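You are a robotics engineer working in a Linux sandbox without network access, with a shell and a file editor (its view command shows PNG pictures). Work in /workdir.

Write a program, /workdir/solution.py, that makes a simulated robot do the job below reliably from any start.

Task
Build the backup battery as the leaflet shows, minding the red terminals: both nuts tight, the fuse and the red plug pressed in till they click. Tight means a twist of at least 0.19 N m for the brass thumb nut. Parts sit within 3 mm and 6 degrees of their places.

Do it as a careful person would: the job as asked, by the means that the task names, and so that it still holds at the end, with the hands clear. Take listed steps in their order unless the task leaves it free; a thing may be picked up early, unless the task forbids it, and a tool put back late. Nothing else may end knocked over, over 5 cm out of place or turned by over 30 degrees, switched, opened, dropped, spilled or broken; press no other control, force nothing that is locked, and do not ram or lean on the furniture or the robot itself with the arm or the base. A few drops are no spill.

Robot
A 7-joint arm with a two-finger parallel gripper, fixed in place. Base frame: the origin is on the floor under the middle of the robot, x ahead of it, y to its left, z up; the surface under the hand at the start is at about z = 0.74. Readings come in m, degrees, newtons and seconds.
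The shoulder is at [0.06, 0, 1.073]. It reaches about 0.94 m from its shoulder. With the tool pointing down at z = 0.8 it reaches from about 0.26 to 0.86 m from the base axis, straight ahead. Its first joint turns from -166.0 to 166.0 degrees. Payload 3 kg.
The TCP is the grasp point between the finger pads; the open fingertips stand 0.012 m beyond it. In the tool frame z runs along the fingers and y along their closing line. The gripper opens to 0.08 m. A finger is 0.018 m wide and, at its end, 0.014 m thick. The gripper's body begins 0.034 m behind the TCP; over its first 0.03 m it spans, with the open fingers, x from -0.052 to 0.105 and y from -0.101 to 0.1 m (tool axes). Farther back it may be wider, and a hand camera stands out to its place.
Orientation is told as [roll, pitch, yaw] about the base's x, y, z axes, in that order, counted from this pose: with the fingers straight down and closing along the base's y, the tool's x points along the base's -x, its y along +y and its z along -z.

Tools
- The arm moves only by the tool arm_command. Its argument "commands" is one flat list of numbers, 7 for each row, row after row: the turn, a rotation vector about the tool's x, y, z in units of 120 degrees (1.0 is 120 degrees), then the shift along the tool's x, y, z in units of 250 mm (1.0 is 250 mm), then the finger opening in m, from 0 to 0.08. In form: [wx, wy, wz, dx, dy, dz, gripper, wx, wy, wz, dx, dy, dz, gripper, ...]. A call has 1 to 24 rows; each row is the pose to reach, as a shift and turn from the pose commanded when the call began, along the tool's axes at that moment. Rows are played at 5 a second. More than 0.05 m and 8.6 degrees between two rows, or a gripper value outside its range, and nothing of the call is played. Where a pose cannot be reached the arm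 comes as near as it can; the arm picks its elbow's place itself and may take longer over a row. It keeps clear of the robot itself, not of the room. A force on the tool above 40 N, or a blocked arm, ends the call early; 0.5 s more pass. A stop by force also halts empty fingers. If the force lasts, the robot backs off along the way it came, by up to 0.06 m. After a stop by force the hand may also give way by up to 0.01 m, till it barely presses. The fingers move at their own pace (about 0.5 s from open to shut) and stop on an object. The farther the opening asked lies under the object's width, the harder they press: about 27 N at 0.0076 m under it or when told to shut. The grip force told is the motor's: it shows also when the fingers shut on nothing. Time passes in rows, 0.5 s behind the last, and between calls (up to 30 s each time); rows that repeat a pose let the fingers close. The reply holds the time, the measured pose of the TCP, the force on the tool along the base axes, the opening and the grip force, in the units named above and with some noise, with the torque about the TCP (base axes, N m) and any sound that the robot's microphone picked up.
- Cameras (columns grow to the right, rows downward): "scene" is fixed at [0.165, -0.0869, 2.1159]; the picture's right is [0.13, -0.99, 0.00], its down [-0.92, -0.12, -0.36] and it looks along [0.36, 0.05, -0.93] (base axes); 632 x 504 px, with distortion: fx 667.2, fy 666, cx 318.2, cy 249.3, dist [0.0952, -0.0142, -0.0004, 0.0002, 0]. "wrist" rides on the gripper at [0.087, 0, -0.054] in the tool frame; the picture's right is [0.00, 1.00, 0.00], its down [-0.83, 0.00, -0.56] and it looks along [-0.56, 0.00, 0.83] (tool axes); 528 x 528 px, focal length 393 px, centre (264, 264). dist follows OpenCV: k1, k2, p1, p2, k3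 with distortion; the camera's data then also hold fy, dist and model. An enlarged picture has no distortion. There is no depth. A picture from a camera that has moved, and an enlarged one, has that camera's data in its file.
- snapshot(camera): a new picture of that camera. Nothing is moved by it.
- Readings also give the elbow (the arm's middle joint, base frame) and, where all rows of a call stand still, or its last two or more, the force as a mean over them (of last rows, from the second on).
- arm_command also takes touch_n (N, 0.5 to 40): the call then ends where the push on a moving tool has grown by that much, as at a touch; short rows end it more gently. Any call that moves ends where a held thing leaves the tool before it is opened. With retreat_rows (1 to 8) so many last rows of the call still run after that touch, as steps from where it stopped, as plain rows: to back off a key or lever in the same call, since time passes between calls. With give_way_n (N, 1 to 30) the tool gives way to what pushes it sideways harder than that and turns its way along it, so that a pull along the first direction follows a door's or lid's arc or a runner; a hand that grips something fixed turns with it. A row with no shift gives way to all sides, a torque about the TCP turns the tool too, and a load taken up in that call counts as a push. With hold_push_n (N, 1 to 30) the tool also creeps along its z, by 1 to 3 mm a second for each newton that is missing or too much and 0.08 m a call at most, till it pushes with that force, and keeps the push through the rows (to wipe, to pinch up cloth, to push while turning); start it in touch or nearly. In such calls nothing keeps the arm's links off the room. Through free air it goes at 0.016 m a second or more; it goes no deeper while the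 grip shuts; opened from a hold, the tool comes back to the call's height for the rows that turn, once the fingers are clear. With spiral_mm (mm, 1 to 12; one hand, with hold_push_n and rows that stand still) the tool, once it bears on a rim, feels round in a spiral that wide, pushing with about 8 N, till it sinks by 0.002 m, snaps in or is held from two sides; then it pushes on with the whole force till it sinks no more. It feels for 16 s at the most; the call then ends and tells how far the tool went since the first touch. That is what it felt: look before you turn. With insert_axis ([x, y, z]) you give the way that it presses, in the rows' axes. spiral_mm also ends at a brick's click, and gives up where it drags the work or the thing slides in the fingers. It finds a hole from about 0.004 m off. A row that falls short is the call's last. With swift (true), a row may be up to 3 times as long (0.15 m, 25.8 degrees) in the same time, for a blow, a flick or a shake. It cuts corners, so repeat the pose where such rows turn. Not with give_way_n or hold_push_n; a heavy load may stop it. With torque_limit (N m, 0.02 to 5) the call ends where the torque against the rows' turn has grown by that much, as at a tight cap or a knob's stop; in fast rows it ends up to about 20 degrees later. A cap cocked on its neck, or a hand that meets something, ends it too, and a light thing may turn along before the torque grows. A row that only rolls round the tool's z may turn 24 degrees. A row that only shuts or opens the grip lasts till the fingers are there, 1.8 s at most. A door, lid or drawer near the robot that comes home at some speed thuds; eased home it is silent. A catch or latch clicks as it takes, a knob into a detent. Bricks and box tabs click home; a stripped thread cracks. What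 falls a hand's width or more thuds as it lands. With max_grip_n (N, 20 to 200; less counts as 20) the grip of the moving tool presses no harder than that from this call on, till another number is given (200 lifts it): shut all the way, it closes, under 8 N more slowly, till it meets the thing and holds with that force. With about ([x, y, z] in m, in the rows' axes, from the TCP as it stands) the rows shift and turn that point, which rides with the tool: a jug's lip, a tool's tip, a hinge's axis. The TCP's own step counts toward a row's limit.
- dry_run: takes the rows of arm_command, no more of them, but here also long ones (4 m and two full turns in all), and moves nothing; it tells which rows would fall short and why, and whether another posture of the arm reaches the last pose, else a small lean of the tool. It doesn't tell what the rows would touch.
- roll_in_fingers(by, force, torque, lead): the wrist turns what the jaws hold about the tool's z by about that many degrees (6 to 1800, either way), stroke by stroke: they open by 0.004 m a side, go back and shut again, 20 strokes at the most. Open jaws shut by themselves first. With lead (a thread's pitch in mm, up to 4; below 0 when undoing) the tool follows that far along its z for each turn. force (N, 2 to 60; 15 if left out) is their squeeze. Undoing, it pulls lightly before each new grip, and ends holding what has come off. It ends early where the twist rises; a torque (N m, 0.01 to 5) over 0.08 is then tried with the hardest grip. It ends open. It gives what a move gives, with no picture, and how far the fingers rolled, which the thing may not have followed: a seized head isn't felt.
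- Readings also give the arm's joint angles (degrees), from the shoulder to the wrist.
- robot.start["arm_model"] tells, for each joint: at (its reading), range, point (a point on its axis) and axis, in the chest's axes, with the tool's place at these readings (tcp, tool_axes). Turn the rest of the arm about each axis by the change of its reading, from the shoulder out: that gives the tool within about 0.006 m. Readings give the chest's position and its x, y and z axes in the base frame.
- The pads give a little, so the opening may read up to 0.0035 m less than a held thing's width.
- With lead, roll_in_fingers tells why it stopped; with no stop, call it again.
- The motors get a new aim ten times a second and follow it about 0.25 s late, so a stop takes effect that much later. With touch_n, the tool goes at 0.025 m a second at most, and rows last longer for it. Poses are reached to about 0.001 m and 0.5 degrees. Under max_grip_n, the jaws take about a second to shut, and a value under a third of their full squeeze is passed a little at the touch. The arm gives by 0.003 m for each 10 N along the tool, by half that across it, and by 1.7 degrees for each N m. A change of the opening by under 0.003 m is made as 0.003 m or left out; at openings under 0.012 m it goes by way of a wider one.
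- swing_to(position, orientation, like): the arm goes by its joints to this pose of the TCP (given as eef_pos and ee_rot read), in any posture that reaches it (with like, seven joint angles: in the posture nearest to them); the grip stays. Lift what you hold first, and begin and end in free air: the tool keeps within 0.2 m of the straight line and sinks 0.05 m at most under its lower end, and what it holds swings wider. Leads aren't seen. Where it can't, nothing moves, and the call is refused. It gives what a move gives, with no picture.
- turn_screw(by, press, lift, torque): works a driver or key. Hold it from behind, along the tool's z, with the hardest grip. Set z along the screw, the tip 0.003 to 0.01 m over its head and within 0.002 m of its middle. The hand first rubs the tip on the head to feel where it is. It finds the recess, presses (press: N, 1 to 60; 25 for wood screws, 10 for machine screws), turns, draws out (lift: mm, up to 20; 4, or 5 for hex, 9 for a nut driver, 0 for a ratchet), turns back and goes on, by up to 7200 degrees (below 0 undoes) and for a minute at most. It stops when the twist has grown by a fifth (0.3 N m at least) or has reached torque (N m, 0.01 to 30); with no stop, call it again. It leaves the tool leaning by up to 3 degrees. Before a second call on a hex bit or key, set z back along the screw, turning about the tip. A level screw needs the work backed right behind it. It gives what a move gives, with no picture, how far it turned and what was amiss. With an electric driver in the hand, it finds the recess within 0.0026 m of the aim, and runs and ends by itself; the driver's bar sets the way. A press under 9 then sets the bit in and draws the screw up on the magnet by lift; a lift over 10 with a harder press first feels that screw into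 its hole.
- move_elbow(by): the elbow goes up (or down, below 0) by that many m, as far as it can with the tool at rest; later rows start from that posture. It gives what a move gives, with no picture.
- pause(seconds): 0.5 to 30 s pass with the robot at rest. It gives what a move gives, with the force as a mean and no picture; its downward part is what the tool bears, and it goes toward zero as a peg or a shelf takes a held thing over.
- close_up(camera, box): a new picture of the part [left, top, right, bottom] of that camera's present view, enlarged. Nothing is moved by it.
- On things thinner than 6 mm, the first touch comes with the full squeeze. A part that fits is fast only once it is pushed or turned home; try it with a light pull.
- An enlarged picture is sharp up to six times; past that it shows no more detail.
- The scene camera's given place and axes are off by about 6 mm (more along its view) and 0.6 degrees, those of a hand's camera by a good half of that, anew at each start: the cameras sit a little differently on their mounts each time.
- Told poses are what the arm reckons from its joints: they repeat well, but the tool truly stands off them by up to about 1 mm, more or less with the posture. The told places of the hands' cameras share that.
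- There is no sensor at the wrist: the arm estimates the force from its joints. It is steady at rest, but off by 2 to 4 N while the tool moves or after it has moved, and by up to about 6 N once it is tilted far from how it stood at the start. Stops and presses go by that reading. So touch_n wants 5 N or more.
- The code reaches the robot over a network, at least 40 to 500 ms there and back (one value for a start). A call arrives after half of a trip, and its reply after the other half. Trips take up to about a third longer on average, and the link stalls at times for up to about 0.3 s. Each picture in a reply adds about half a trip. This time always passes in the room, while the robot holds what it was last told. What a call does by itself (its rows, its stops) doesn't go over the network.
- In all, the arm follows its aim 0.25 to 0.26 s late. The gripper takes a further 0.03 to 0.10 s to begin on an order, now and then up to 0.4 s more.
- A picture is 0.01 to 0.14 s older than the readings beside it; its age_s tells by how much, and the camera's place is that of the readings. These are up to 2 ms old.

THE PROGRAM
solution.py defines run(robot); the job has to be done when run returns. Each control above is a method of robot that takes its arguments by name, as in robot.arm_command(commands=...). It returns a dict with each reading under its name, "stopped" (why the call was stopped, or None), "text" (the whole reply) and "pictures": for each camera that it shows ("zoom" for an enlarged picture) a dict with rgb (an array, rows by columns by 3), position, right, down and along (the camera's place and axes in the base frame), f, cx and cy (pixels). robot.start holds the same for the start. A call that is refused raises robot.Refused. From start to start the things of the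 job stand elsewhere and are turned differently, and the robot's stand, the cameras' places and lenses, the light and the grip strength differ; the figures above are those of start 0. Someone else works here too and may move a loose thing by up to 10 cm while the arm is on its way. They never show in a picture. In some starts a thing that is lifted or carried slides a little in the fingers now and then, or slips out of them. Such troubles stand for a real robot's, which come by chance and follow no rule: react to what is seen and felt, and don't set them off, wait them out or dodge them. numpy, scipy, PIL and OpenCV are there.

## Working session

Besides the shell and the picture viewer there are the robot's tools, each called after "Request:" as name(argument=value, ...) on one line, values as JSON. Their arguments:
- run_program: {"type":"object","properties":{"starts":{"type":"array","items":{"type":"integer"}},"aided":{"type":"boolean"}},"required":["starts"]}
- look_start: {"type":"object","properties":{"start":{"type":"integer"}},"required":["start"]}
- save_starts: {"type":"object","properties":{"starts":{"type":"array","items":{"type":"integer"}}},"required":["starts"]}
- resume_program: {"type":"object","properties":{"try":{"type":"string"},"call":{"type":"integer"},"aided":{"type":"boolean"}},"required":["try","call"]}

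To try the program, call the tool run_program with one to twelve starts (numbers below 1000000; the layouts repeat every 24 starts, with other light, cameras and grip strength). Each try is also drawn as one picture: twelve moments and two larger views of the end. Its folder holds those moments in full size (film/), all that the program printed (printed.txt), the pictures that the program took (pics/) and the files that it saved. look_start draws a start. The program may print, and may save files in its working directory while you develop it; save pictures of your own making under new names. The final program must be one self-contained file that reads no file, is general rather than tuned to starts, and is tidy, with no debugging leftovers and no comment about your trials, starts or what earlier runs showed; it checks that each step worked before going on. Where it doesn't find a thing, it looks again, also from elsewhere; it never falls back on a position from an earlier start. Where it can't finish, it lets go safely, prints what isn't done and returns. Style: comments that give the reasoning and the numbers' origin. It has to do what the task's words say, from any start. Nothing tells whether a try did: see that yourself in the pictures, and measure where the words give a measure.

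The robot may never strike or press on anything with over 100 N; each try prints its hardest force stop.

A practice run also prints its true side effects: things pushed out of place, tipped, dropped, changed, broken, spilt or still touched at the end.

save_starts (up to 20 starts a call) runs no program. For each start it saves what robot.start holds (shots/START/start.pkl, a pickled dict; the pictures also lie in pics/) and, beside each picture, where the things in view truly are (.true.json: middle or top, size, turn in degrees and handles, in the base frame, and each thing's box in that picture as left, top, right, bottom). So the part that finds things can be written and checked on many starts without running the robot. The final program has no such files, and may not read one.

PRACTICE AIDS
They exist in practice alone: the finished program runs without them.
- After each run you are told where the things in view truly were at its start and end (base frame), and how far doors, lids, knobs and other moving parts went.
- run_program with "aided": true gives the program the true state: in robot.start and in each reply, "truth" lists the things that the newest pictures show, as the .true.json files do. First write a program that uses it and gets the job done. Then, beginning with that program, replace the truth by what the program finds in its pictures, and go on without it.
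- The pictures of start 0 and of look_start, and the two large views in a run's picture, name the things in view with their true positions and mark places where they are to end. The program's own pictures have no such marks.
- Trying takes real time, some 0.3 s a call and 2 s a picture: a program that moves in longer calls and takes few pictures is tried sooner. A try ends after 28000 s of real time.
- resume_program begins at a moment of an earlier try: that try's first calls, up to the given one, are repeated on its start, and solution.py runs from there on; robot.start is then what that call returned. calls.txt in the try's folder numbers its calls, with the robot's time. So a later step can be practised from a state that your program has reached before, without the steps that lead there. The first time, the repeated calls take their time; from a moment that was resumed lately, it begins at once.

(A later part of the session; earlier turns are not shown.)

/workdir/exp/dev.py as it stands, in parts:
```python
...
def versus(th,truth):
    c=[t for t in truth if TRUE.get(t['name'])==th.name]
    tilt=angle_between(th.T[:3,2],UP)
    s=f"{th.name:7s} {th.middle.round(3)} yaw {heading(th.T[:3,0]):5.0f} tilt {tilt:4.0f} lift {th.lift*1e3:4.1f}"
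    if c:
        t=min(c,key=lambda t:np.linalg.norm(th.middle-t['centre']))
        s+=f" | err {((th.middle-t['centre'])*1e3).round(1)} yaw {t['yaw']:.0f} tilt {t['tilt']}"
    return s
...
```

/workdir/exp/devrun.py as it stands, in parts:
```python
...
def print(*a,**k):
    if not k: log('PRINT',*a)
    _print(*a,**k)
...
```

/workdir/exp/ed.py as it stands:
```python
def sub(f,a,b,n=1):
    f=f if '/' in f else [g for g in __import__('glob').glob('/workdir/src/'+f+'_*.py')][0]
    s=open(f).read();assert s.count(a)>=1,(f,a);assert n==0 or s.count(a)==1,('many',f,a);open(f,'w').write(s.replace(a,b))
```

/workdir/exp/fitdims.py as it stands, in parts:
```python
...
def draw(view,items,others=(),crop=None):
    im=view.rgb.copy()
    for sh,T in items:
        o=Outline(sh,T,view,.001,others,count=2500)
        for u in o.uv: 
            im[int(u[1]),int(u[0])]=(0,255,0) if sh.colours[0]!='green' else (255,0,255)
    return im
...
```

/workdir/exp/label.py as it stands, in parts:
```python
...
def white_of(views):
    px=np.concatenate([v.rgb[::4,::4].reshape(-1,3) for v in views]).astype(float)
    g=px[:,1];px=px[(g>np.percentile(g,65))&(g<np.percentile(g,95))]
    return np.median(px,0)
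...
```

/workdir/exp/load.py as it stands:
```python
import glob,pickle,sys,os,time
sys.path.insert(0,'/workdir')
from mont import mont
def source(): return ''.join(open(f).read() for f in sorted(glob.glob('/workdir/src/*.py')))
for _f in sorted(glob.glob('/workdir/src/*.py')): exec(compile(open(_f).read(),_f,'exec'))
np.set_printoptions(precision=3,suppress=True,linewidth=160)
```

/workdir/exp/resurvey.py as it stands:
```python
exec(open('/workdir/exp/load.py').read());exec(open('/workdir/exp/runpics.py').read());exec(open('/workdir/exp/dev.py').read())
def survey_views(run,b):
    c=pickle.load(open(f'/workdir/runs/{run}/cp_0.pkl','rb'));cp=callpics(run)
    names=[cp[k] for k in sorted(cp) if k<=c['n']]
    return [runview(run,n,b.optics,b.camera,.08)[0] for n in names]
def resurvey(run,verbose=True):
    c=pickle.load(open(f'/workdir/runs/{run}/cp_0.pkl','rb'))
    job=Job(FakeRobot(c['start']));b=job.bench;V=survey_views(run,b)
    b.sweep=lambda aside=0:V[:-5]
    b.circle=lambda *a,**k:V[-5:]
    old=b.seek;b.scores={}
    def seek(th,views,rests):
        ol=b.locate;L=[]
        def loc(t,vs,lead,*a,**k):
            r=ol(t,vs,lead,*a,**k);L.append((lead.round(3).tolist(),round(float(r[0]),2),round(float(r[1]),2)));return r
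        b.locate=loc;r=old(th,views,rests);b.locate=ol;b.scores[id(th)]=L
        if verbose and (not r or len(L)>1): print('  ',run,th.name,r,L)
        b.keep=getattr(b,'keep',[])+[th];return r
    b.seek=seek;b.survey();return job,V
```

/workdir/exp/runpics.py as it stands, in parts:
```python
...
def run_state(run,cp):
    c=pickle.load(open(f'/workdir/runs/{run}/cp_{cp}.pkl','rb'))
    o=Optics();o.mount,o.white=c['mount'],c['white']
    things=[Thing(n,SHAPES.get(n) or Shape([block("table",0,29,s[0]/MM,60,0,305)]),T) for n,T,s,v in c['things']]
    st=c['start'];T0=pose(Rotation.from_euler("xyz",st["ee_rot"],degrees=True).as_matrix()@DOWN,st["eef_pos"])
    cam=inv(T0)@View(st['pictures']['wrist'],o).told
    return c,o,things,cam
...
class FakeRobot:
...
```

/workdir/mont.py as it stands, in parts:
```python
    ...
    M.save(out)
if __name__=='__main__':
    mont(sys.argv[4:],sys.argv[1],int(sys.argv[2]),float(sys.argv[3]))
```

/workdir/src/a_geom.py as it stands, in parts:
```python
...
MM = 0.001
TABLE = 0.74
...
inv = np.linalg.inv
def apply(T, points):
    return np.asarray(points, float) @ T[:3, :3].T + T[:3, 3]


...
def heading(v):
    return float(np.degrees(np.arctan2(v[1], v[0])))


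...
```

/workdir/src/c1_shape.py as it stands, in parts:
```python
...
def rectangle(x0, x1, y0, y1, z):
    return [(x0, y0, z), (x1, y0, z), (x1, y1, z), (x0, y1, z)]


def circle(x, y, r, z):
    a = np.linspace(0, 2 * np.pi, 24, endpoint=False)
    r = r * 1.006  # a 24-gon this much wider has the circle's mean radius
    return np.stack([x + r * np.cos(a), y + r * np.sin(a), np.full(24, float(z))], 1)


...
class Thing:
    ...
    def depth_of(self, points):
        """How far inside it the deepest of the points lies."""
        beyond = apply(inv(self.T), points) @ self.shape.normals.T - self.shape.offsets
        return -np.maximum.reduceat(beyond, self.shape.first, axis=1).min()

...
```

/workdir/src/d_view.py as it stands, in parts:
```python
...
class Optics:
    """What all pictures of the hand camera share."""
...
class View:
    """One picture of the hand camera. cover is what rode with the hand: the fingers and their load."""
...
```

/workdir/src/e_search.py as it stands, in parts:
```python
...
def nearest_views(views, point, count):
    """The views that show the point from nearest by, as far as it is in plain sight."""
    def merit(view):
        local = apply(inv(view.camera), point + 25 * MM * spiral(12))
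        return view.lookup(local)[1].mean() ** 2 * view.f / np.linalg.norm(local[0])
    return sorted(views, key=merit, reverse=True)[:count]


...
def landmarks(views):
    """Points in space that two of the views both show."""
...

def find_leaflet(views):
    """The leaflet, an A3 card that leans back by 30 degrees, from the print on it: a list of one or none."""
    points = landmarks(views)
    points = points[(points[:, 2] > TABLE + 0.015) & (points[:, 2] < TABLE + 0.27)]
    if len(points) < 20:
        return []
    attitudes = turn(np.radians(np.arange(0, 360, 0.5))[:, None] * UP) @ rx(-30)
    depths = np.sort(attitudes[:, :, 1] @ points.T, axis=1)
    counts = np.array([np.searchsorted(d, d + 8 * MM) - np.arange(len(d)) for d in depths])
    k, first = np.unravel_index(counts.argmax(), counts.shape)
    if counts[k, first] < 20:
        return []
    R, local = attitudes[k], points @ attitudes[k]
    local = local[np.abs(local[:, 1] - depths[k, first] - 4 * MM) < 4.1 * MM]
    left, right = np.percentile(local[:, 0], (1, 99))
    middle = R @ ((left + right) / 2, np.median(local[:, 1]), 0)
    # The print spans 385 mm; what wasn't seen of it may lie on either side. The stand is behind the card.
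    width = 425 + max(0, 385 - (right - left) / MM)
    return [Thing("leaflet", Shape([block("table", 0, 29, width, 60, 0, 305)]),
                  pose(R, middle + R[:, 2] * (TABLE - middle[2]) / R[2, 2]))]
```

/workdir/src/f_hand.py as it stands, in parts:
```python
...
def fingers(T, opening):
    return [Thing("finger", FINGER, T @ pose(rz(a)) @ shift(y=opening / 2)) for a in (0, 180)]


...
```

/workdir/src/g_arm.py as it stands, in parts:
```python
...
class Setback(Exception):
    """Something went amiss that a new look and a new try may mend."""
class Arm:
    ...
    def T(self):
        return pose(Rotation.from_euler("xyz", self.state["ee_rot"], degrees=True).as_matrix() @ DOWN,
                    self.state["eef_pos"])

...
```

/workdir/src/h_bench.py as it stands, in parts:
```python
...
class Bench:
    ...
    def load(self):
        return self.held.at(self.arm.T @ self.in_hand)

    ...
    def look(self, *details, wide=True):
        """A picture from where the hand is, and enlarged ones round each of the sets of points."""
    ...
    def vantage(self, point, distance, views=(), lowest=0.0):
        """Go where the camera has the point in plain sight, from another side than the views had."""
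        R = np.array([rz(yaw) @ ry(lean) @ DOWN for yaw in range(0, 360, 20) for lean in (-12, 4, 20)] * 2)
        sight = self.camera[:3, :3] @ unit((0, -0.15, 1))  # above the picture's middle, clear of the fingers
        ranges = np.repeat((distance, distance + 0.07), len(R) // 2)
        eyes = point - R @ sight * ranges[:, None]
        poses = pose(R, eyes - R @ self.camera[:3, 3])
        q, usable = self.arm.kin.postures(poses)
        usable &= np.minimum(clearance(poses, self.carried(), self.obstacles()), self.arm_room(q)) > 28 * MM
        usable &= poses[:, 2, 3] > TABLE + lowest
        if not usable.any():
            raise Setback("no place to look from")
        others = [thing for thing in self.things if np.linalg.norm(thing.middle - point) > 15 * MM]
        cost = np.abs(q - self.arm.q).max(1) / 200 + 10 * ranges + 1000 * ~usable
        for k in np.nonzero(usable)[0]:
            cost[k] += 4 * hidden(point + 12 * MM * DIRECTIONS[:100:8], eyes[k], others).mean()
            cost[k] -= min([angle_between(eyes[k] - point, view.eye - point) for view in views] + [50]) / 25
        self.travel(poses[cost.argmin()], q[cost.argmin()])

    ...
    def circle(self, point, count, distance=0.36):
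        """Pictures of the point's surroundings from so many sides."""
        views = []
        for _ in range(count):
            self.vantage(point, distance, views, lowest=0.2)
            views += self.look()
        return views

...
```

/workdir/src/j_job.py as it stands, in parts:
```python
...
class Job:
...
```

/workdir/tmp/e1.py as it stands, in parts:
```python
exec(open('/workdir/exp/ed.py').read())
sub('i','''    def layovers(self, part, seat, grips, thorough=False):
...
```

```bash
cd /workdir && cat > tmp/r1.py <<'EOF'
exec(open('/workdir/exp/resurvey.py').read())
job,V=resurvey('041_start36')
b=job.bench
for t in b.things: print(versus(t,[]), b.scores.get(id(t)))
c,o,things,cam=run_state('041_start36',0)
lid=[t for t in things if t.name=='lid'][0];lf=[t for t in things if t.name=='leaflet'][0]
print(lf.shape.size, lf.depth_of(apply(lid.T,lid.shape.solids[0].corners)), len(V))
vs=nearest_views(V,lid.middle,3)+nearest_views(V,np.array([.741,.559,.764]),3)
ims=[draw(v,[lid,lf],[]) for v in vs]
cv2.imwrite('tmp/m.png',np.vstack([np.hstack(ims[:3]),np.hstack(ims[3:])])[...,::-1])
EOF
python3 tmp/r1.py 2>&1 | cut -c1-260
```

```text
   041_start36 frame True [([0.516, 0.567, 0.761], 0.88, 0.37), ([0.745, 0.524, 0.775], 0.45, 0.08), ([0.516, 0.567, 0.761], 0.88, 0.36), ([0.745, 0.524, 0.775], 0.88, 0.37), ([0.516, 0.567, 0.761], 0.88, 0.37), ([0.745, 0.524, 0.775], 0.88, 0.37), ([0.516, 0.
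   041_start36 lid False [([0.739, 0.558, 0.775], 0.18, 0.56), ([0.739, 0.558, 0.775], 0.18, 0.56), ([0.739, 0.558, 0.775], 0.18, 0.56), ([0.739, 0.558, 0.775], 0.18, 0.56), ([0.739, 0.558, 0.775], 0.18, 0.56)]
   041_start36 link True [([0.805, 0.313, 0.761], 0.4, 0.42), ([0.331, 0.433, 0.761], 0.65, 0.51)]
   041_start36 link True [([0.805, 0.313, 0.761], 0.4, 0.42), ([0.737, 0.618, 0.775], 0.01, 0.0), ([0.805, 0.313, 0.761], 0.37, 0.41), ([0.737, 0.618, 0.775], 0.02, 0.0), ([0.805, 0.313, 0.761], 0.41, 0.42), ([0.737, 0.618, 0.775], 0.01, 0.0), ([0.805, 0.313, 
   041_start36 nut True [([0.454, 0.288, 0.761], 0.23, 0.57), ([0.563, 0.811, 0.775], 0.04, 0.0), ([0.609, 0.748, 0.789], 0.0, 0.0), ([0.488, 1.016, 0.747], 0.0, 0.0), ([0.541, 0.553, 0.775], -0.27, 0.1), ([0.246, 0.648, 0.761], -0.84, 0.2), ([0.454, 0.288, 0.
leaflet [0.651 0.833 0.858] yaw   -56 tilt   30 lift -29.5 None
frame   [0.537 0.589 0.822] yaw    39 tilt    0 lift  0.0 [([0.516, 0.567, 0.761], 0.88, 0.37), ([0.745, 0.524, 0.775], 0.45, 0.08), ([0.516, 0.567, 0.761], 0.88, 0.36), ([0.745, 0.524, 0.775], 0.88, 0.37), ([0.516, 0.567, 0.761], 0.88, 0.37), ([0.745, 0.524, 
cell    [0.29  0.8   0.791] yaw   -87 tilt    0 lift -0.0 [([0.291, 0.798, 0.761], 0.83, 0.48)]
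cell    [0.346 0.544 0.791] yaw    70 tilt    0 lift -0.0 [([0.348, 0.542, 0.761], 0.7, 0.47)]
cell    [0.482 0.399 0.79 ] yaw   -64 tilt    0 lift -0.0 [([0.476, 0.392, 0.761], 0.77, 0.5)]
cell    [0.183 0.703 0.79 ] yaw   -30 tilt    0 lift -0.0 [([0.18, 0.691, 0.761], 0.72, 0.53)]
divider [0.261 0.674 0.795] yaw   -33 tilt    1 lift  5.4 None
divider [0.294 0.653 0.796] yaw   -33 tilt    1 lift  6.4 None
divider [0.328 0.631 0.797] yaw   -33 tilt    1 lift  7.3 None
rack    [0.295 0.652 0.755] yaw   -33 tilt    1 lift -1.0 None
fuse    [0.566 0.484 0.744] yaw    17 tilt   90 lift -0.0 [([0.558, 0.479, 0.761], 0.7, 0.56)]
plug    [0.644 0.216 0.749] yaw   -97 tilt  108 lift -0.0 [([0.645, 0.214, 0.747], 0.88, 0.54)]
link    [0.73  0.232 0.753] yaw    98 tilt    0 lift -0.0 [([0.728, 0.231, 0.761], 0.73, 0.54)]
link    [0.332 0.432 0.753] yaw   148 tilt    0 lift -0.0 [([0.805, 0.313, 0.761], 0.4, 0.42), ([0.331, 0.433, 0.761], 0.65, 0.51)]
link    [0.805 0.312 0.753] yaw   -97 tilt    0 lift -0.0 [([0.805, 0.313, 0.761], 0.4, 0.42), ([0.737, 0.618, 0.775], 0.01, 0.0), ([0.805, 0.313, 0.761], 0.37, 0.41), ([0.737, 0.618, 0.775], 0.02, 0.0), ([0.805, 0.313, 0.761], 0.41, 0.42), ([0.737, 0.618, 0.7
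stand   [0.736 0.417 0.756] yaw   135 tilt    0 lift -0.0 [([0.718, 0.414, 0.761], 0.92, 0.53)]
rail    [0.595 0.367 0.747] yaw    45 tilt    1 lift -1.0 [([0.591, 0.371, 0.761], 0.94, 0.71)]
holder  [0.698 0.314 0.747] yaw   -45 tilt    0 lift -1.0 [([0.686, 0.319, 0.761], 0.95, 0.64)]
nut     [0.529 0.152 0.752] yaw  -125 tilt   73 lift -1.0 [([0.528, 0.151, 0.761], 0.53, 0.45)]
nut     [0.457 0.29  0.749] yaw   -58 tilt    9 lift -1.0 [([0.454, 0.288, 0.761], 0.23, 0.57), ([0.563, 0.811, 0.775], 0.04, 0.0), ([0.609, 0.748, 0.789], 0.0, 0.0), ([0.488, 1.016, 0.747], 0.0, 0.0), ([0.541, 0.553, 0.775], -0.27, 0.1), ([0.246, 0.648, 0.761
[0.425 0.06  0.305] -0.0010323158987231027 15
```

View /workdir/tmp/m.png

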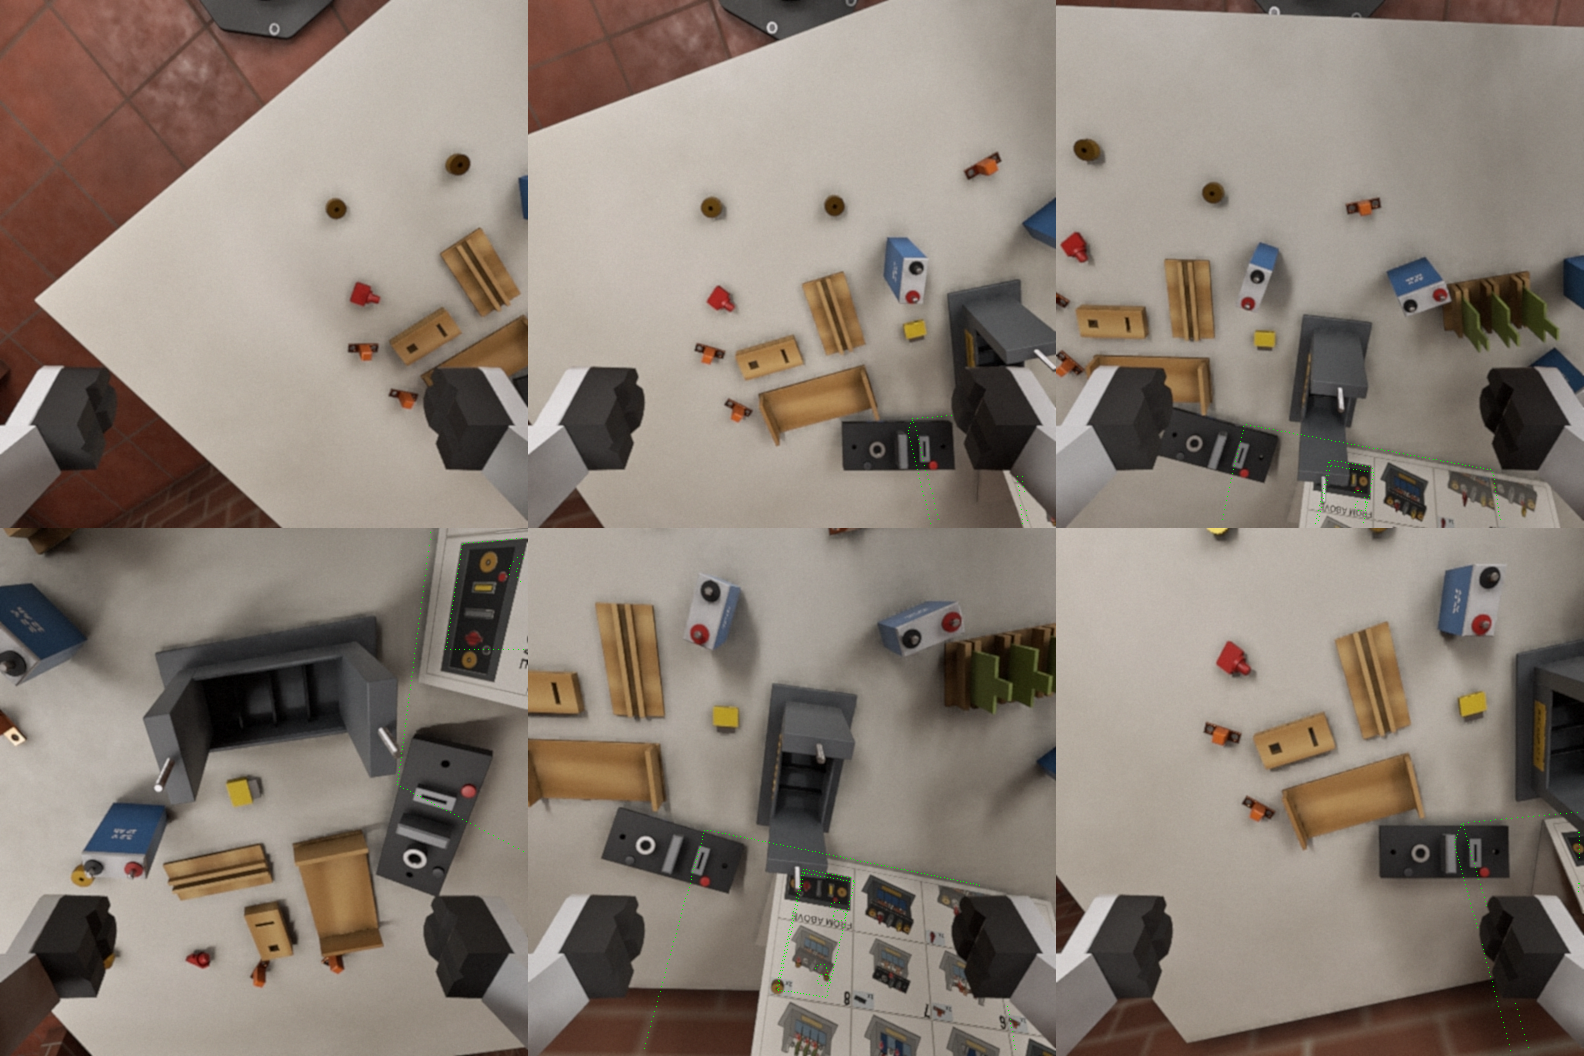

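```bash
cd /workdir && ls tmp/sv_* | tr '\n' ' '; for d in runs/*/; do n=$(ls $d/pics 2>/dev/null | wc -l); [ $n -gt 0 ] && echo -n "$d:$n "; done; echo; cat exp/replay.py; sed -n 1,110p src/d_view.py; ls shots
```

```text
tmp/sv_0.pkl tmp/sv_25.pkl tmp/sv_26.pkl tmp/sv_27.pkl tmp/sv_28.pkl tmp/sv_29.pkl tmp/sv_3.pkl tmp/sv_30.pkl tmp/sv_31.pkl tmp/sv_32.pkl tmp/sv_33.pkl tmp/sv_34.pkl tmp/sv_35.pkl runs/002_start0/:1 runs/040_start100/:478 runs/040_start48/:428 runs/040_start50/:464 runs/040_start53/:426 runs/040_start54/:448 runs/040_start97/:440 runs/041_start100/:396 runs/041_start107/:392 runs/041_start36/:302 
exec(open('/workdir/exp/load.py').read());exec(open('/workdir/exp/runpics.py').read());exec(open('/workdir/exp/dev.py').read())
def replay(S):
    d=pickle.load(open(f'/workdir/tmp/sv_{S}.pkl','rb'));job=Job(FakeRobot(d['start']));b=job.bench
    rec=d['rec'];mk=lambda r:View(r['pic'],b.optics,fingers(r['T'],.08))
    b.sweep=lambda aside=0:[mk(r) for r in rec[:-5]]
    b.vantage=lambda *a,**k:None
    it=iter(rec[-5:]);b.look=lambda *a,**k:[mk(next(it))]
    b.scores={}
    old=b.seek
    def seek(th,views,rests):
        ol=b.locate;L=[]
        def loc(t,*a,**k):
            r=ol(t,*a,**k);L.append((round(float(r[0]),2),round(float(r[1]),2)));return r
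        b.locate=loc;r=old(th,views,rests);b.locate=ol;b.scores[id(th)]=L
        if not r: print('   not found',th.name,L)
        b.keep=getattr(b,'keep',[])+[th];return r
    b.seek=seek
    b.survey();return job,d
def report(job,d,full=False):
    b=job.bench;truth=d['truth'];TRUE['divider rack']='rack';used=set()
    for t in b.things:
        c=[(np.linalg.norm(t.middle-u['centre']),i) for i,u in enumerate(truth) if TRUE.get(u['name'])==t.name]
        if t.name=='leaflet': continue
        e,i=min(c) if c else (9,-1);used.add(i);u=truth[i]
        tilt=angle_between(t.T[:3,2],UP);dy=(heading(t.T[:3,0])-u["yaw"]+180)%360-180
        if t.name not in('frame','cell','lid'): dy=(dy+90)%180-90
        if t.name in('rail','plug'): dy=0
        L=b.scores.get(id(t),[])
        bad=(e>.004 and (i>=0 or t.name not in('rack','stand','rail','holder'))) or i>=0 and (abs(dy)>4 and t.name not in('nut','fuse')) or len(L)>1
        if bad or full: print('  ',versus(t,truth),L[:5])
    for i,u in enumerate(truth):
        if i not in used and u['name'] in TRUE: print('   MISSED',u['name'],u['centre'],u['yaw'],u['tilt'])


# ---------------------------------------------------------------- pictures

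class Optics:
    """What all pictures of the hand camera share."""

    def __init__(self):
        self.mount = np.eye(4)  # the camera's true pose in the axes of its told one
        self.white = None  # the colour of the table top


class View:
    """One picture of the hand camera. cover is what rode with the hand: the fingers and their load."""

    CELL = 2  # colours are judged on squares of this many pixels

    def __init__(self, picture, optics, cover=()):
        self.rgb, self.optics, self.cover = picture["rgb"], optics, list(cover)
        self.size = np.array(self.rgb.shape[1::-1])
        axes = np.array([picture["right"], picture["down"], picture["along"]], float).T
        self.told = pose(Rotation.from_matrix(axes).as_matrix(), picture["position"])
        self.f, self.middle = float(picture["f"]), np.array([picture["cx"], picture["cy"]], float)
        self.depth = self.claim = None

    @property
    def camera(self):
        return self.told @ self.optics.mount

    @property
    def eye(self):
        return self.camera[:3, 3]

    def pixels(self, local):
        """Points in the camera's axes -> pixels; a pixel's middle is at its number + 0.5."""
        return local[..., :2] / np.maximum(local[..., 2:], 1e-3) * self.f + self.middle

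    def project(self, points):
        return self.pixels(apply(inv(self.camera), points))

    def rays(self, uv):
        """Rays through pixels, in the base frame, scaled to unit depth."""
        xy = (np.asarray(uv, float) - self.middle) / self.f
        return np.concatenate([xy, np.ones_like(xy[..., :1])], -1) @ self.camera[:3, :3].T

    def inside(self, uv, border=0.0):
        return ((uv >= border) & (uv < self.size - border)).all(-1)

    @cached_property
    def likeness(self):
        """For each of the SURFACES, how much likelier each square is under it than at large: -1 to 1."""
        colours = cv2.resize(self.rgb.astype(np.float32), tuple(self.size // self.CELL), interpolation=cv2.INTER_AREA)
        q = np.log(colours / self.optics.white + 0.05)
        x = np.stack([q[..., 0] - q[..., 1], q[..., 2] - q[..., 1], q.max(-1)], -1)
        densities = []
        for _, middle, spread, (uv, ul, vl) in SURFACES.values():
            root = np.linalg.cholesky(np.outer(spread, spread) * [[1, uv, ul], [uv, 1, vl], [ul, vl, 1]])
            densities.append((1 + (((x - middle) @ inv(root).T) ** 2).sum(-1) / 3) ** -3 / np.prod(np.diag(root)))
        mixture = np.tensordot([s[0] for s in SURFACES.values()], densities, 1)
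        likeness = (np.clip(np.log(densities / mixture), -2, 2) / 2).astype(np.float32)
        glare = (colours[..., 0] > 245) & (colours[..., 1] > 215)  # any glossy face may mirror a lamp
        for name in GLOSSY:
            likeness[SURFACE_NUMBER[name], glare] = 0.4
        return likeness

    def paint(self, things):
        """Note where the known things stand in the picture, and how well they explain it there."""
        self.depth = np.full(self.likeness.shape[1:], np.inf, np.float32)
        self.claim = np.zeros_like(self.depth)
        for thing in self.cover + list(things):
            self.add(thing)

    def add(self, thing):
        eye = apply(inv(thing.T), self.eye)
        for solid in thing.shape.solids:
            uv = self.project(apply(thing.T, solid.corners)) / self.CELL
            (u0, v0), (u1, v1) = np.clip([uv.min(0), uv.max(0) + 1], 0, self.depth.shape[::-1]).astype(int)
            if u1 > u0 and v1 > v0:
                grid = (np.stack(np.meshgrid(np.arange(u0, u1), np.arange(v0, v1)), -1) + 0.5) * self.CELL
                toward = self.rays(grid) @ (thing.T[:3, :3] @ solid.normals.T) + 1e-12
                t = (solid.offsets - solid.normals @ eye) / toward
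                enter, leave = np.where(toward < 0, t, 0).max(-1), np.where(toward > 0, t, np.inf).min(-1)
                area = np.s_[v0:v1, u0:u1]
                front = (enter < leave) & (enter < self.depth[area])
                self.depth[area][front] = enter[front]
                self.claim[area][front] = self.likeness[SURFACE_NUMBER[solid.colour]][area][front].clip(0)

    def lookup(self, local):
        """For points in the camera's axes: their squares' numbers, and which are in plain sight."""
        uv = self.pixels(local) / self.CELL
        rows, columns = self.depth.shape
        u, v = uv[..., 0], uv[..., 1]
        inside = (u >= 0) & (u < columns) & (v >= 0) & (v < rows)
        square = np.where(inside, v.astype(int) * columns + u.astype(int), 0)
        return square, inside & (local[..., 2] < self.depth.ravel()[square] + 3 * MM)

    @cached_property
    def smooth(self):
        # The root evens out the contrast between dark and bright parts.
        return cv2.GaussianBlur(np.sqrt((self.rgb.astype(np.float32) + 4) / 255), (0, 0), 0.8)

    def steps(self, uv, normal, reach, count=4):
        """The strongest colour steps on short lines through uv: their offsets (px) and strengths."""
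        offsets = np.arange(-reach - 2, reach + 3.0)
        line = uv[:, None] + offsets[:, None] * normal[:, None] - 0.5
        profile = 0
        for aside in (-2, 0, 2):
            at = (line + aside * normal[:, None, ::-1] * (1, -1)).astype(np.float32)
            profile = profile + cv2.remap(self.smooth, at[..., 0], at[..., 1], cv2.INTER_LINEAR,
                                          borderMode=cv2.BORDER_REPLICATE) / 3
0
1
10
11
2
3
4
5
6
7
8
9
```

```bash
cd /workdir && cat > tmp/lf.py <<'EOF'
exec(open('/workdir/exp/resurvey.py').read())
import json
def all_surveys():
    for S in [0]+list(range(25,36)):
        d=pickle.load(open(f'/workdir/tmp/sv_{S}.pkl','rb'));o=Optics()
        V=[View(r['pic'],o,fingers(r['T'],.08)) for r in d['rec']];o.white=white_of(V)
        yield f'sv{S}',S%24,V
    for run in ['040_start100','040_start48','040_start50','040_start53','040_start54','040_start97','041_start100','041_start107','041_start36']:
        c,o,things,cam=run_state(run,0);job=Job(FakeRobot(c['start']));b=job.bench;b.optics.mount,b.optics.white=o.mount,o.white
        yield run,int(run.split('start')[1])%24,survey_views(run,b)
def true_leaflet(L):
    if L==12: return np.array([.608,.892,.873]),-56
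    for f in glob.glob(f'/workdir/shots/{L}/pics/*.true.json'):
        for t in json.load(open(f))['things']:
            if 'leaflet' in t['name']: return np.array(t['centre']),t['yaw']
    for S in (L,L+24):
        try: d=pickle.load(open(f'/workdir/tmp/sv_{S}.pkl','rb'))
        except Exception: continue
        for t in d['truth']:
            if 'leaflet' in t['name']: return np.array(t['centre']),t['yaw']
    return None,None
if __name__=='__main__':
    tiles=[]
    for name,L,V in all_surveys():
        P=landmarks(V);lf=find_leaflet(V)[0];c,yaw=true_leaflet(L)
        loc=apply(inv(lf.T),P[(P[:,2]>TABLE+.015)&(P[:,2]<TABLE+.27)]);loc=loc[np.abs(loc[:,1])<.0045]
        off=apply(inv(lf.T),c)[0] if c is not None else np.nan
        print(name,L,len(loc),'width %.0f'%(lf.shape.size[0]*1e3),'true centre at %.0f'%(off*1e3),'yaw %.1f'%heading(lf.T[:3,0]),yaw)
        im=np.full((170,400,3),255,np.uint8)
        for x,_,z in loc: cv2.circle(im,(int(200+x*500),int(165-z*500)),1,(0,0,0),-1)
        w=lf.shape.size[0]/2;cv2.rectangle(im,(int(200-w*500),12),(int(200+w*500),165),(0,160,0))
        if c is not None: cv2.rectangle(im,(int(200+(off-.21)*500),15),(int(200+(off+.21)*500),163),(0,0,255))
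        cv2.putText(im,name,(2,10),0,.4,(255,0,0));tiles.append(im)
    tiles+=[tiles[0]*0]*(-len(tiles)%3)
    cv2.imwrite('tmp/m.png',np.vstack([np.hstack(tiles[k:k+3]) for k in range(0,len(tiles),3)]))
EOF
python3 tmp/lf.py
```

```text
Traceback (most recent call last):
  File "/workdir/tmp/lf.py", line 24, in <module>
    for name,L,V in all_surveys():
                    ~~~~~~~~~~~^^
  File "/workdir/tmp/lf.py", line 6, in all_surveys
    V=[View(r['pic'],o,fingers(r['T'],.08)) for r in d['rec']];o.white=white_of(V)
                                                     ~^^^^^^^
TypeError: tuple indices must be integers or slices, not str
```

View /workdir/tmp/m.png

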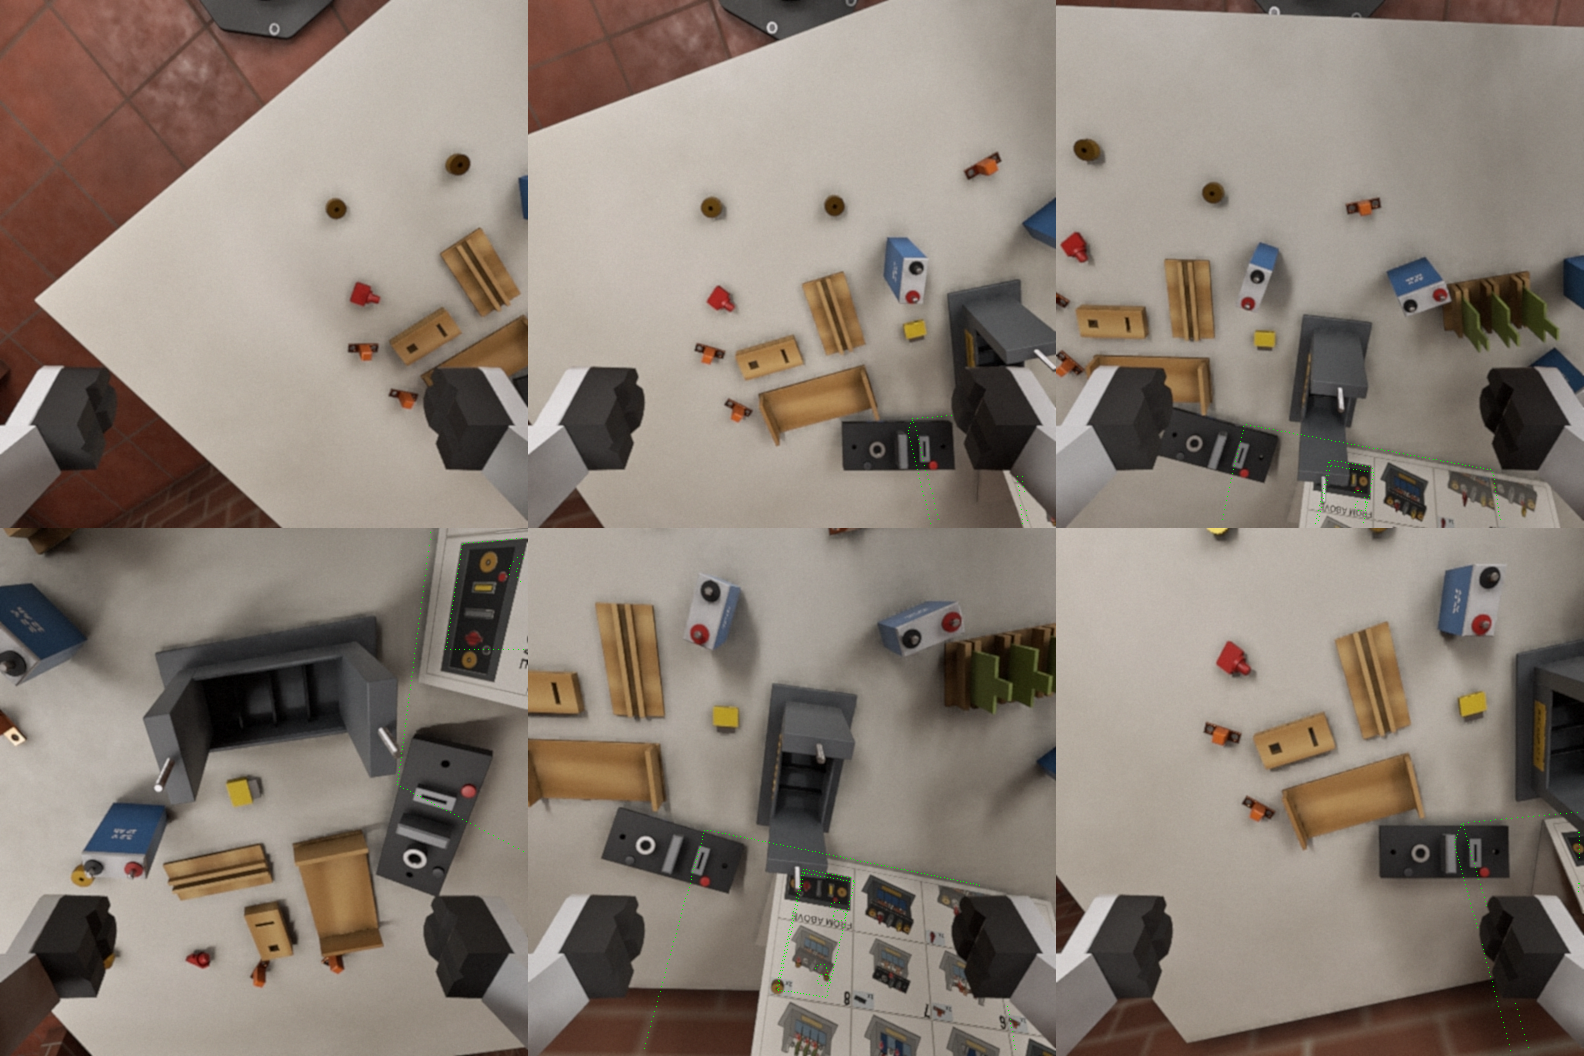

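```bash
cd /workdir && sed -i 's/for S in \[0\]+list(range(25,36))/for S in range(25,36)/; s/for S in (L,L+24):/for S in (L+24,):/' tmp/lf.py && python3 tmp/lf.py
```

```text
sv25 1 298 width 436 true centre at nan yaw -71.0 None
sv26 2 533 width 425 true centre at nan yaw -96.0 None
sv27 3 493 width 442 true centre at nan yaw -39.5 None
sv28 4 228 width 436 true centre at nan yaw -50.5 None
sv29 5 451 width 438 true centre at nan yaw -49.0 None
sv30 6 296 width 452 true centre at nan yaw -44.5 None
sv31 7 954 width 425 true centre at -45 yaw -87.5 -87.0
sv32 8 248 width 432 true centre at nan yaw -38.0 None
sv33 9 229 width 444 true centre at nan yaw -100.5 None
sv34 10 308 width 452 true centre at nan yaw -34.0 None
sv35 11 347 width 425 true centre at nan yaw -86.5 None
040_start100 4 321 width 450 true centre at nan yaw -51.0 None
040_start48 0 637 width 431 true centre at nan yaw -97.0 None
040_start50 2 939 width 437 true centre at nan yaw -94.0 None
040_start53 5 265 width 433 true centre at nan yaw -48.5 None
040_start54 6 474 width 437 true centre at nan yaw -45.0 None
040_start97 1 378 width 430 true centre at nan yaw -70.5 None
041_start100 4 318 width 437 true centre at nan yaw -50.5 None
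041_start107 11 465 width 451 true centre at nan yaw -86.5 None
041_start36 12 693 width 425 true centre at -79 yaw -56.0 -56
```

View /workdir/tmp/m.png

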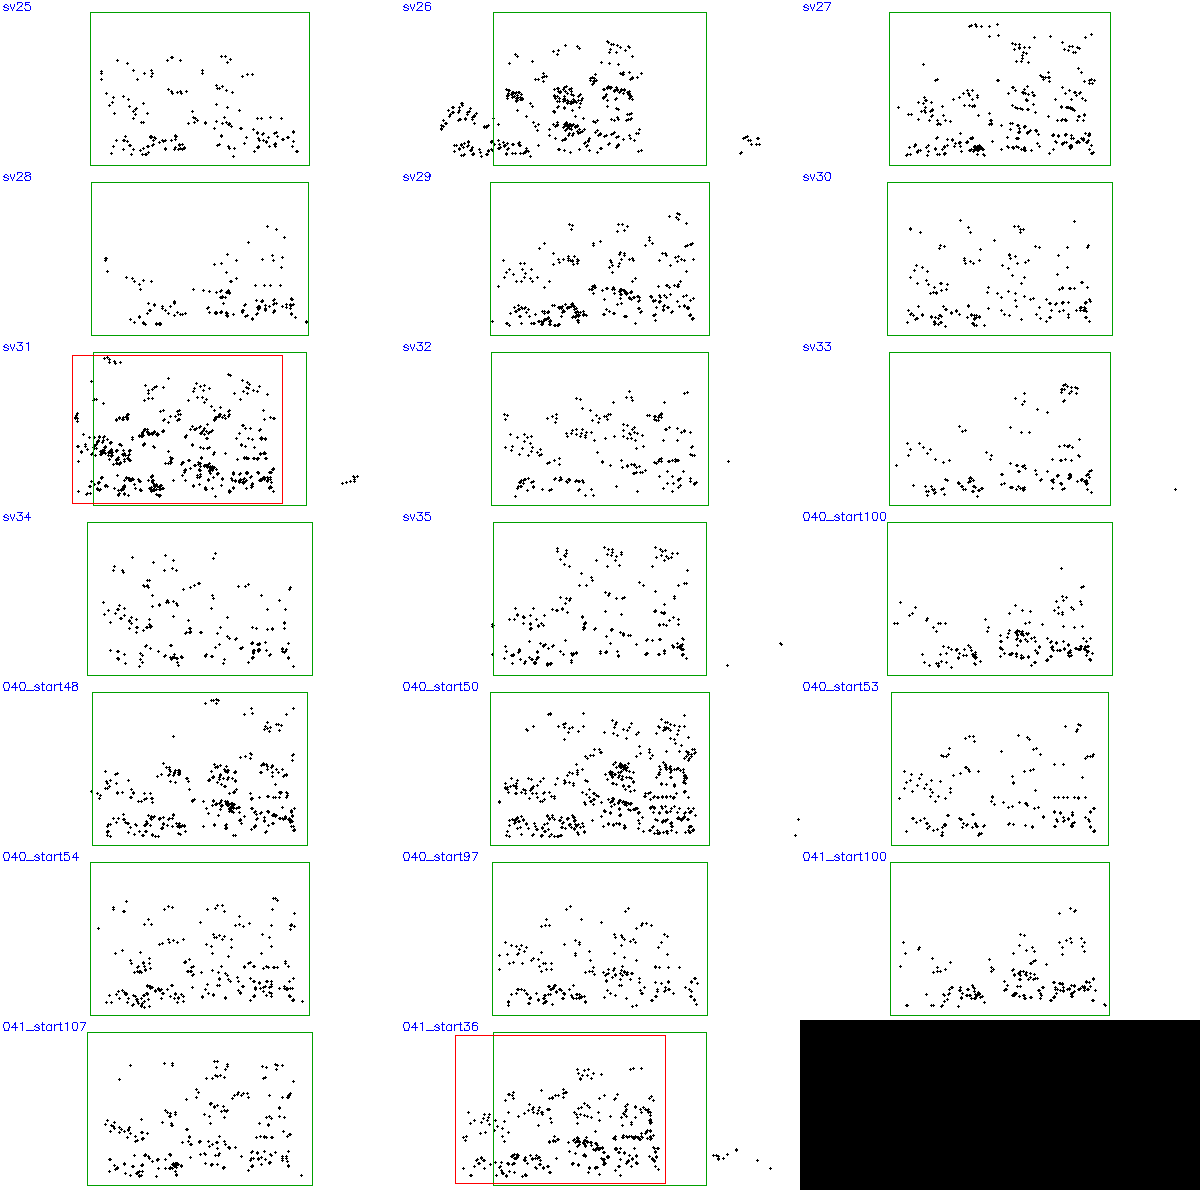

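```bash
cd /workdir && cat exp/ed.py && cat > tmp/e16.py <<'EOF'
exec(open('/workdir/exp/ed.py').read())
sub('e','''def find_leaflet(views):''','''def thickest(values, span):
    """Which of the values lie in the stretch of that span that holds the most of them."""
    ordered = np.sort(values)
    first = ordered[(np.searchsorted(ordered, ordered + span) - np.arange(len(ordered))).argmax()]
    return (values >= first) & (values < first + span)


def find_leaflet(views):''')
sub('e','''    depths = np.sort(attitudes[:, :, 1] @ points.T, axis=1)
    counts = np.array([np.searchsorted(d, d + 8 * MM) - np.arange(len(d)) for d in depths])
    k, first = np.unravel_index(counts.argmax(), counts.shape)
    if counts[k, first] < 20:
        return []
    R, local = attitudes[k], points @ attitudes[k]
    local = local[np.abs(local[:, 1] - depths[k, first] - 4 * MM) < 4.1 * MM]
    left, right''','''    R = max(attitudes, key=lambda attitude: thickest(points @ attitude[:, 1], 8 * MM).sum())
    local = points[thickest(points @ R[:, 1], 8 * MM)] @ R
    local = local[thickest(local[:, 0], 400 * MM)]  # other things may stand in line with the card
    if len(local) < 20:
        return []
    left, right''')
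sub('h','''        """Pictures of the point's surroundings from so many sides."""
        views = []
        for _ in range(count):
            self.vantage(point, distance, views, lowest=0.2)
            views += self.look()
        return views''','''        """Pictures of the point's surroundings from so many sides; where none can be reached, from where the hand is."""
        views = []
        for _ in range(count):
            self.vantage(point, distance, views, lowest=0.2)
            views += self.look()
        return views''')
EOF
python3 tmp/e16.py; grep -n "vantage\|circle(" src/*.py; python3 tmp/lf.py | awk '{print $1,$5,$9}' | tr '\n' ';'
```

```text
def sub(f,a,b,n=1):
    f=f if '/' in f else [g for g in __import__('glob').glob('/workdir/src/'+f+'_*.py')][0]
    s=open(f).read();assert s.count(a)>=1,(f,a);assert n==0 or s.count(a)==1,('many',f,a);open(f,'w').write(s.replace(a,b))
src/c1_shape.py:48:def circle(x, y, r, z):
src/c1_shape.py:65:    return Solid([circle(x, y, diameter / 2 - c, z) for z, c in chamfered(z0, z1, foot, top)], colour)
src/c1_shape.py:69:    return circle(x, y, diameter / 2, z), (0, 0, facing)
src/h_bench.py:159:    def vantage(self, point, distance, views=(), lowest=0.0):
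src/h_bench.py:190:    def circle(self, point, count, distance=0.36):
src/h_bench.py:194:            self.vantage(point, distance, views, lowest=0.2)
src/h_bench.py:200:        views = self.sweep(self.rng.uniform(-10, 10)) + self.circle(self.built[0].middle, 4, 0.4)
src/h_bench.py:284:        views += self.circle(self.built[0].middle, 5, 0.3)
src/h_bench.py:307:        views = [view for thing in doubtful for view in self.circle(thing.middle, 3)] + self.scour()
src/h_bench.py:343:            views = self.scour() if everywhere else self.circle(whole.middle, 3)
src/h_bench.py:379:        self.trusted, views = [], self.circle(point, 3)
src/j_job.py:282:                bench.vantage(part.middle, 0.22, views)
sv25 436 nan;sv26 432 nan;sv27 442 nan;sv28 438 nan;sv29 438 nan;sv30 452 nan;sv31 426 5;sv32 434 nan;sv33 445 nan;sv34 452 nan;sv35 427 nan;040_start100 450 nan;040_start48 433 nan;040_start50 438 nan;040_start53 433 nan;040_start54 438 nan;040_start97 430 nan;041_start100 437 nan;041_start107 451 nan;041_start36 440 -5;
```

```bash
cd /workdir && cat > tmp/e17.py <<'EOF'
exec(open('/workdir/exp/ed.py').read())
sub('h','''        """Pictures of the point's surroundings from so many sides; where none can be reached, from where the hand is."""''','''        """Pictures of the point's surroundings from so many sides."""''')
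sub('h','''        """Go where the camera has the point in plain sight, from another side than the views had."""''','''        """Go where the camera has the point in plain sight, from another side than the views had; if need be
        farther off. Where there is no such place within 0.7 m, the hand stays where it is."""''')
sub('h','''            raise Setback("no place to look from")
''','''            return distance < 0.6 and self.vantage(point, distance + 0.14, views, lowest)
''')
EOF
python3 tmp/e17.py; ls runs/041_start36 | grep -E "lost|found"; cat exp/m.py; python3 exp/m.py 041_start36 0105_lost 0114_found 0204_lost 0323_lost
```

```text
v0105_lost.jpg
v0114_found.jpg
v0153_lost.jpg
v0162_found.jpg
v0204_lost.jpg
v0213_found.jpg
v0323_lost.jpg
v0332_found.jpg
v0397_lost.jpg
v0407_found.jpg
v0485_lost.jpg
v0494_found.jpg
import sys,cv2,numpy as np,glob
run=sys.argv[1];ims=[]
for n in sys.argv[2:]:
    f=sorted(glob.glob(f'/workdir/runs/{run}/v*{n}*.jpg'))[0] if '/' not in n else f'/workdir/runs/{run}/{n}'
    im=cv2.imread(f);h=400;im=cv2.resize(im,(im.shape[1]*h//im.shape[0],h),interpolation=cv2.INTER_AREA)
    for k in range(0,im.shape[1]-100,h if im.shape[1]%h==0 else 10**6):
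        t=cv2.resize(im[:,k:k+h] if im.shape[1]%h==0 else im,(h,h)).copy();cv2.putText(t,f.split('/')[-1][:-4],(4,16),0,.55,(0,0,255),2);ims.append(t)
while len(ims)%3 and len(ims)>3: ims.append(np.zeros_like(ims[0]))
cv2.imwrite('/workdir/tmp/m.png',np.vstack([np.hstack(ims[k:k+3]) for k in range(0,len(ims),3)]))
```

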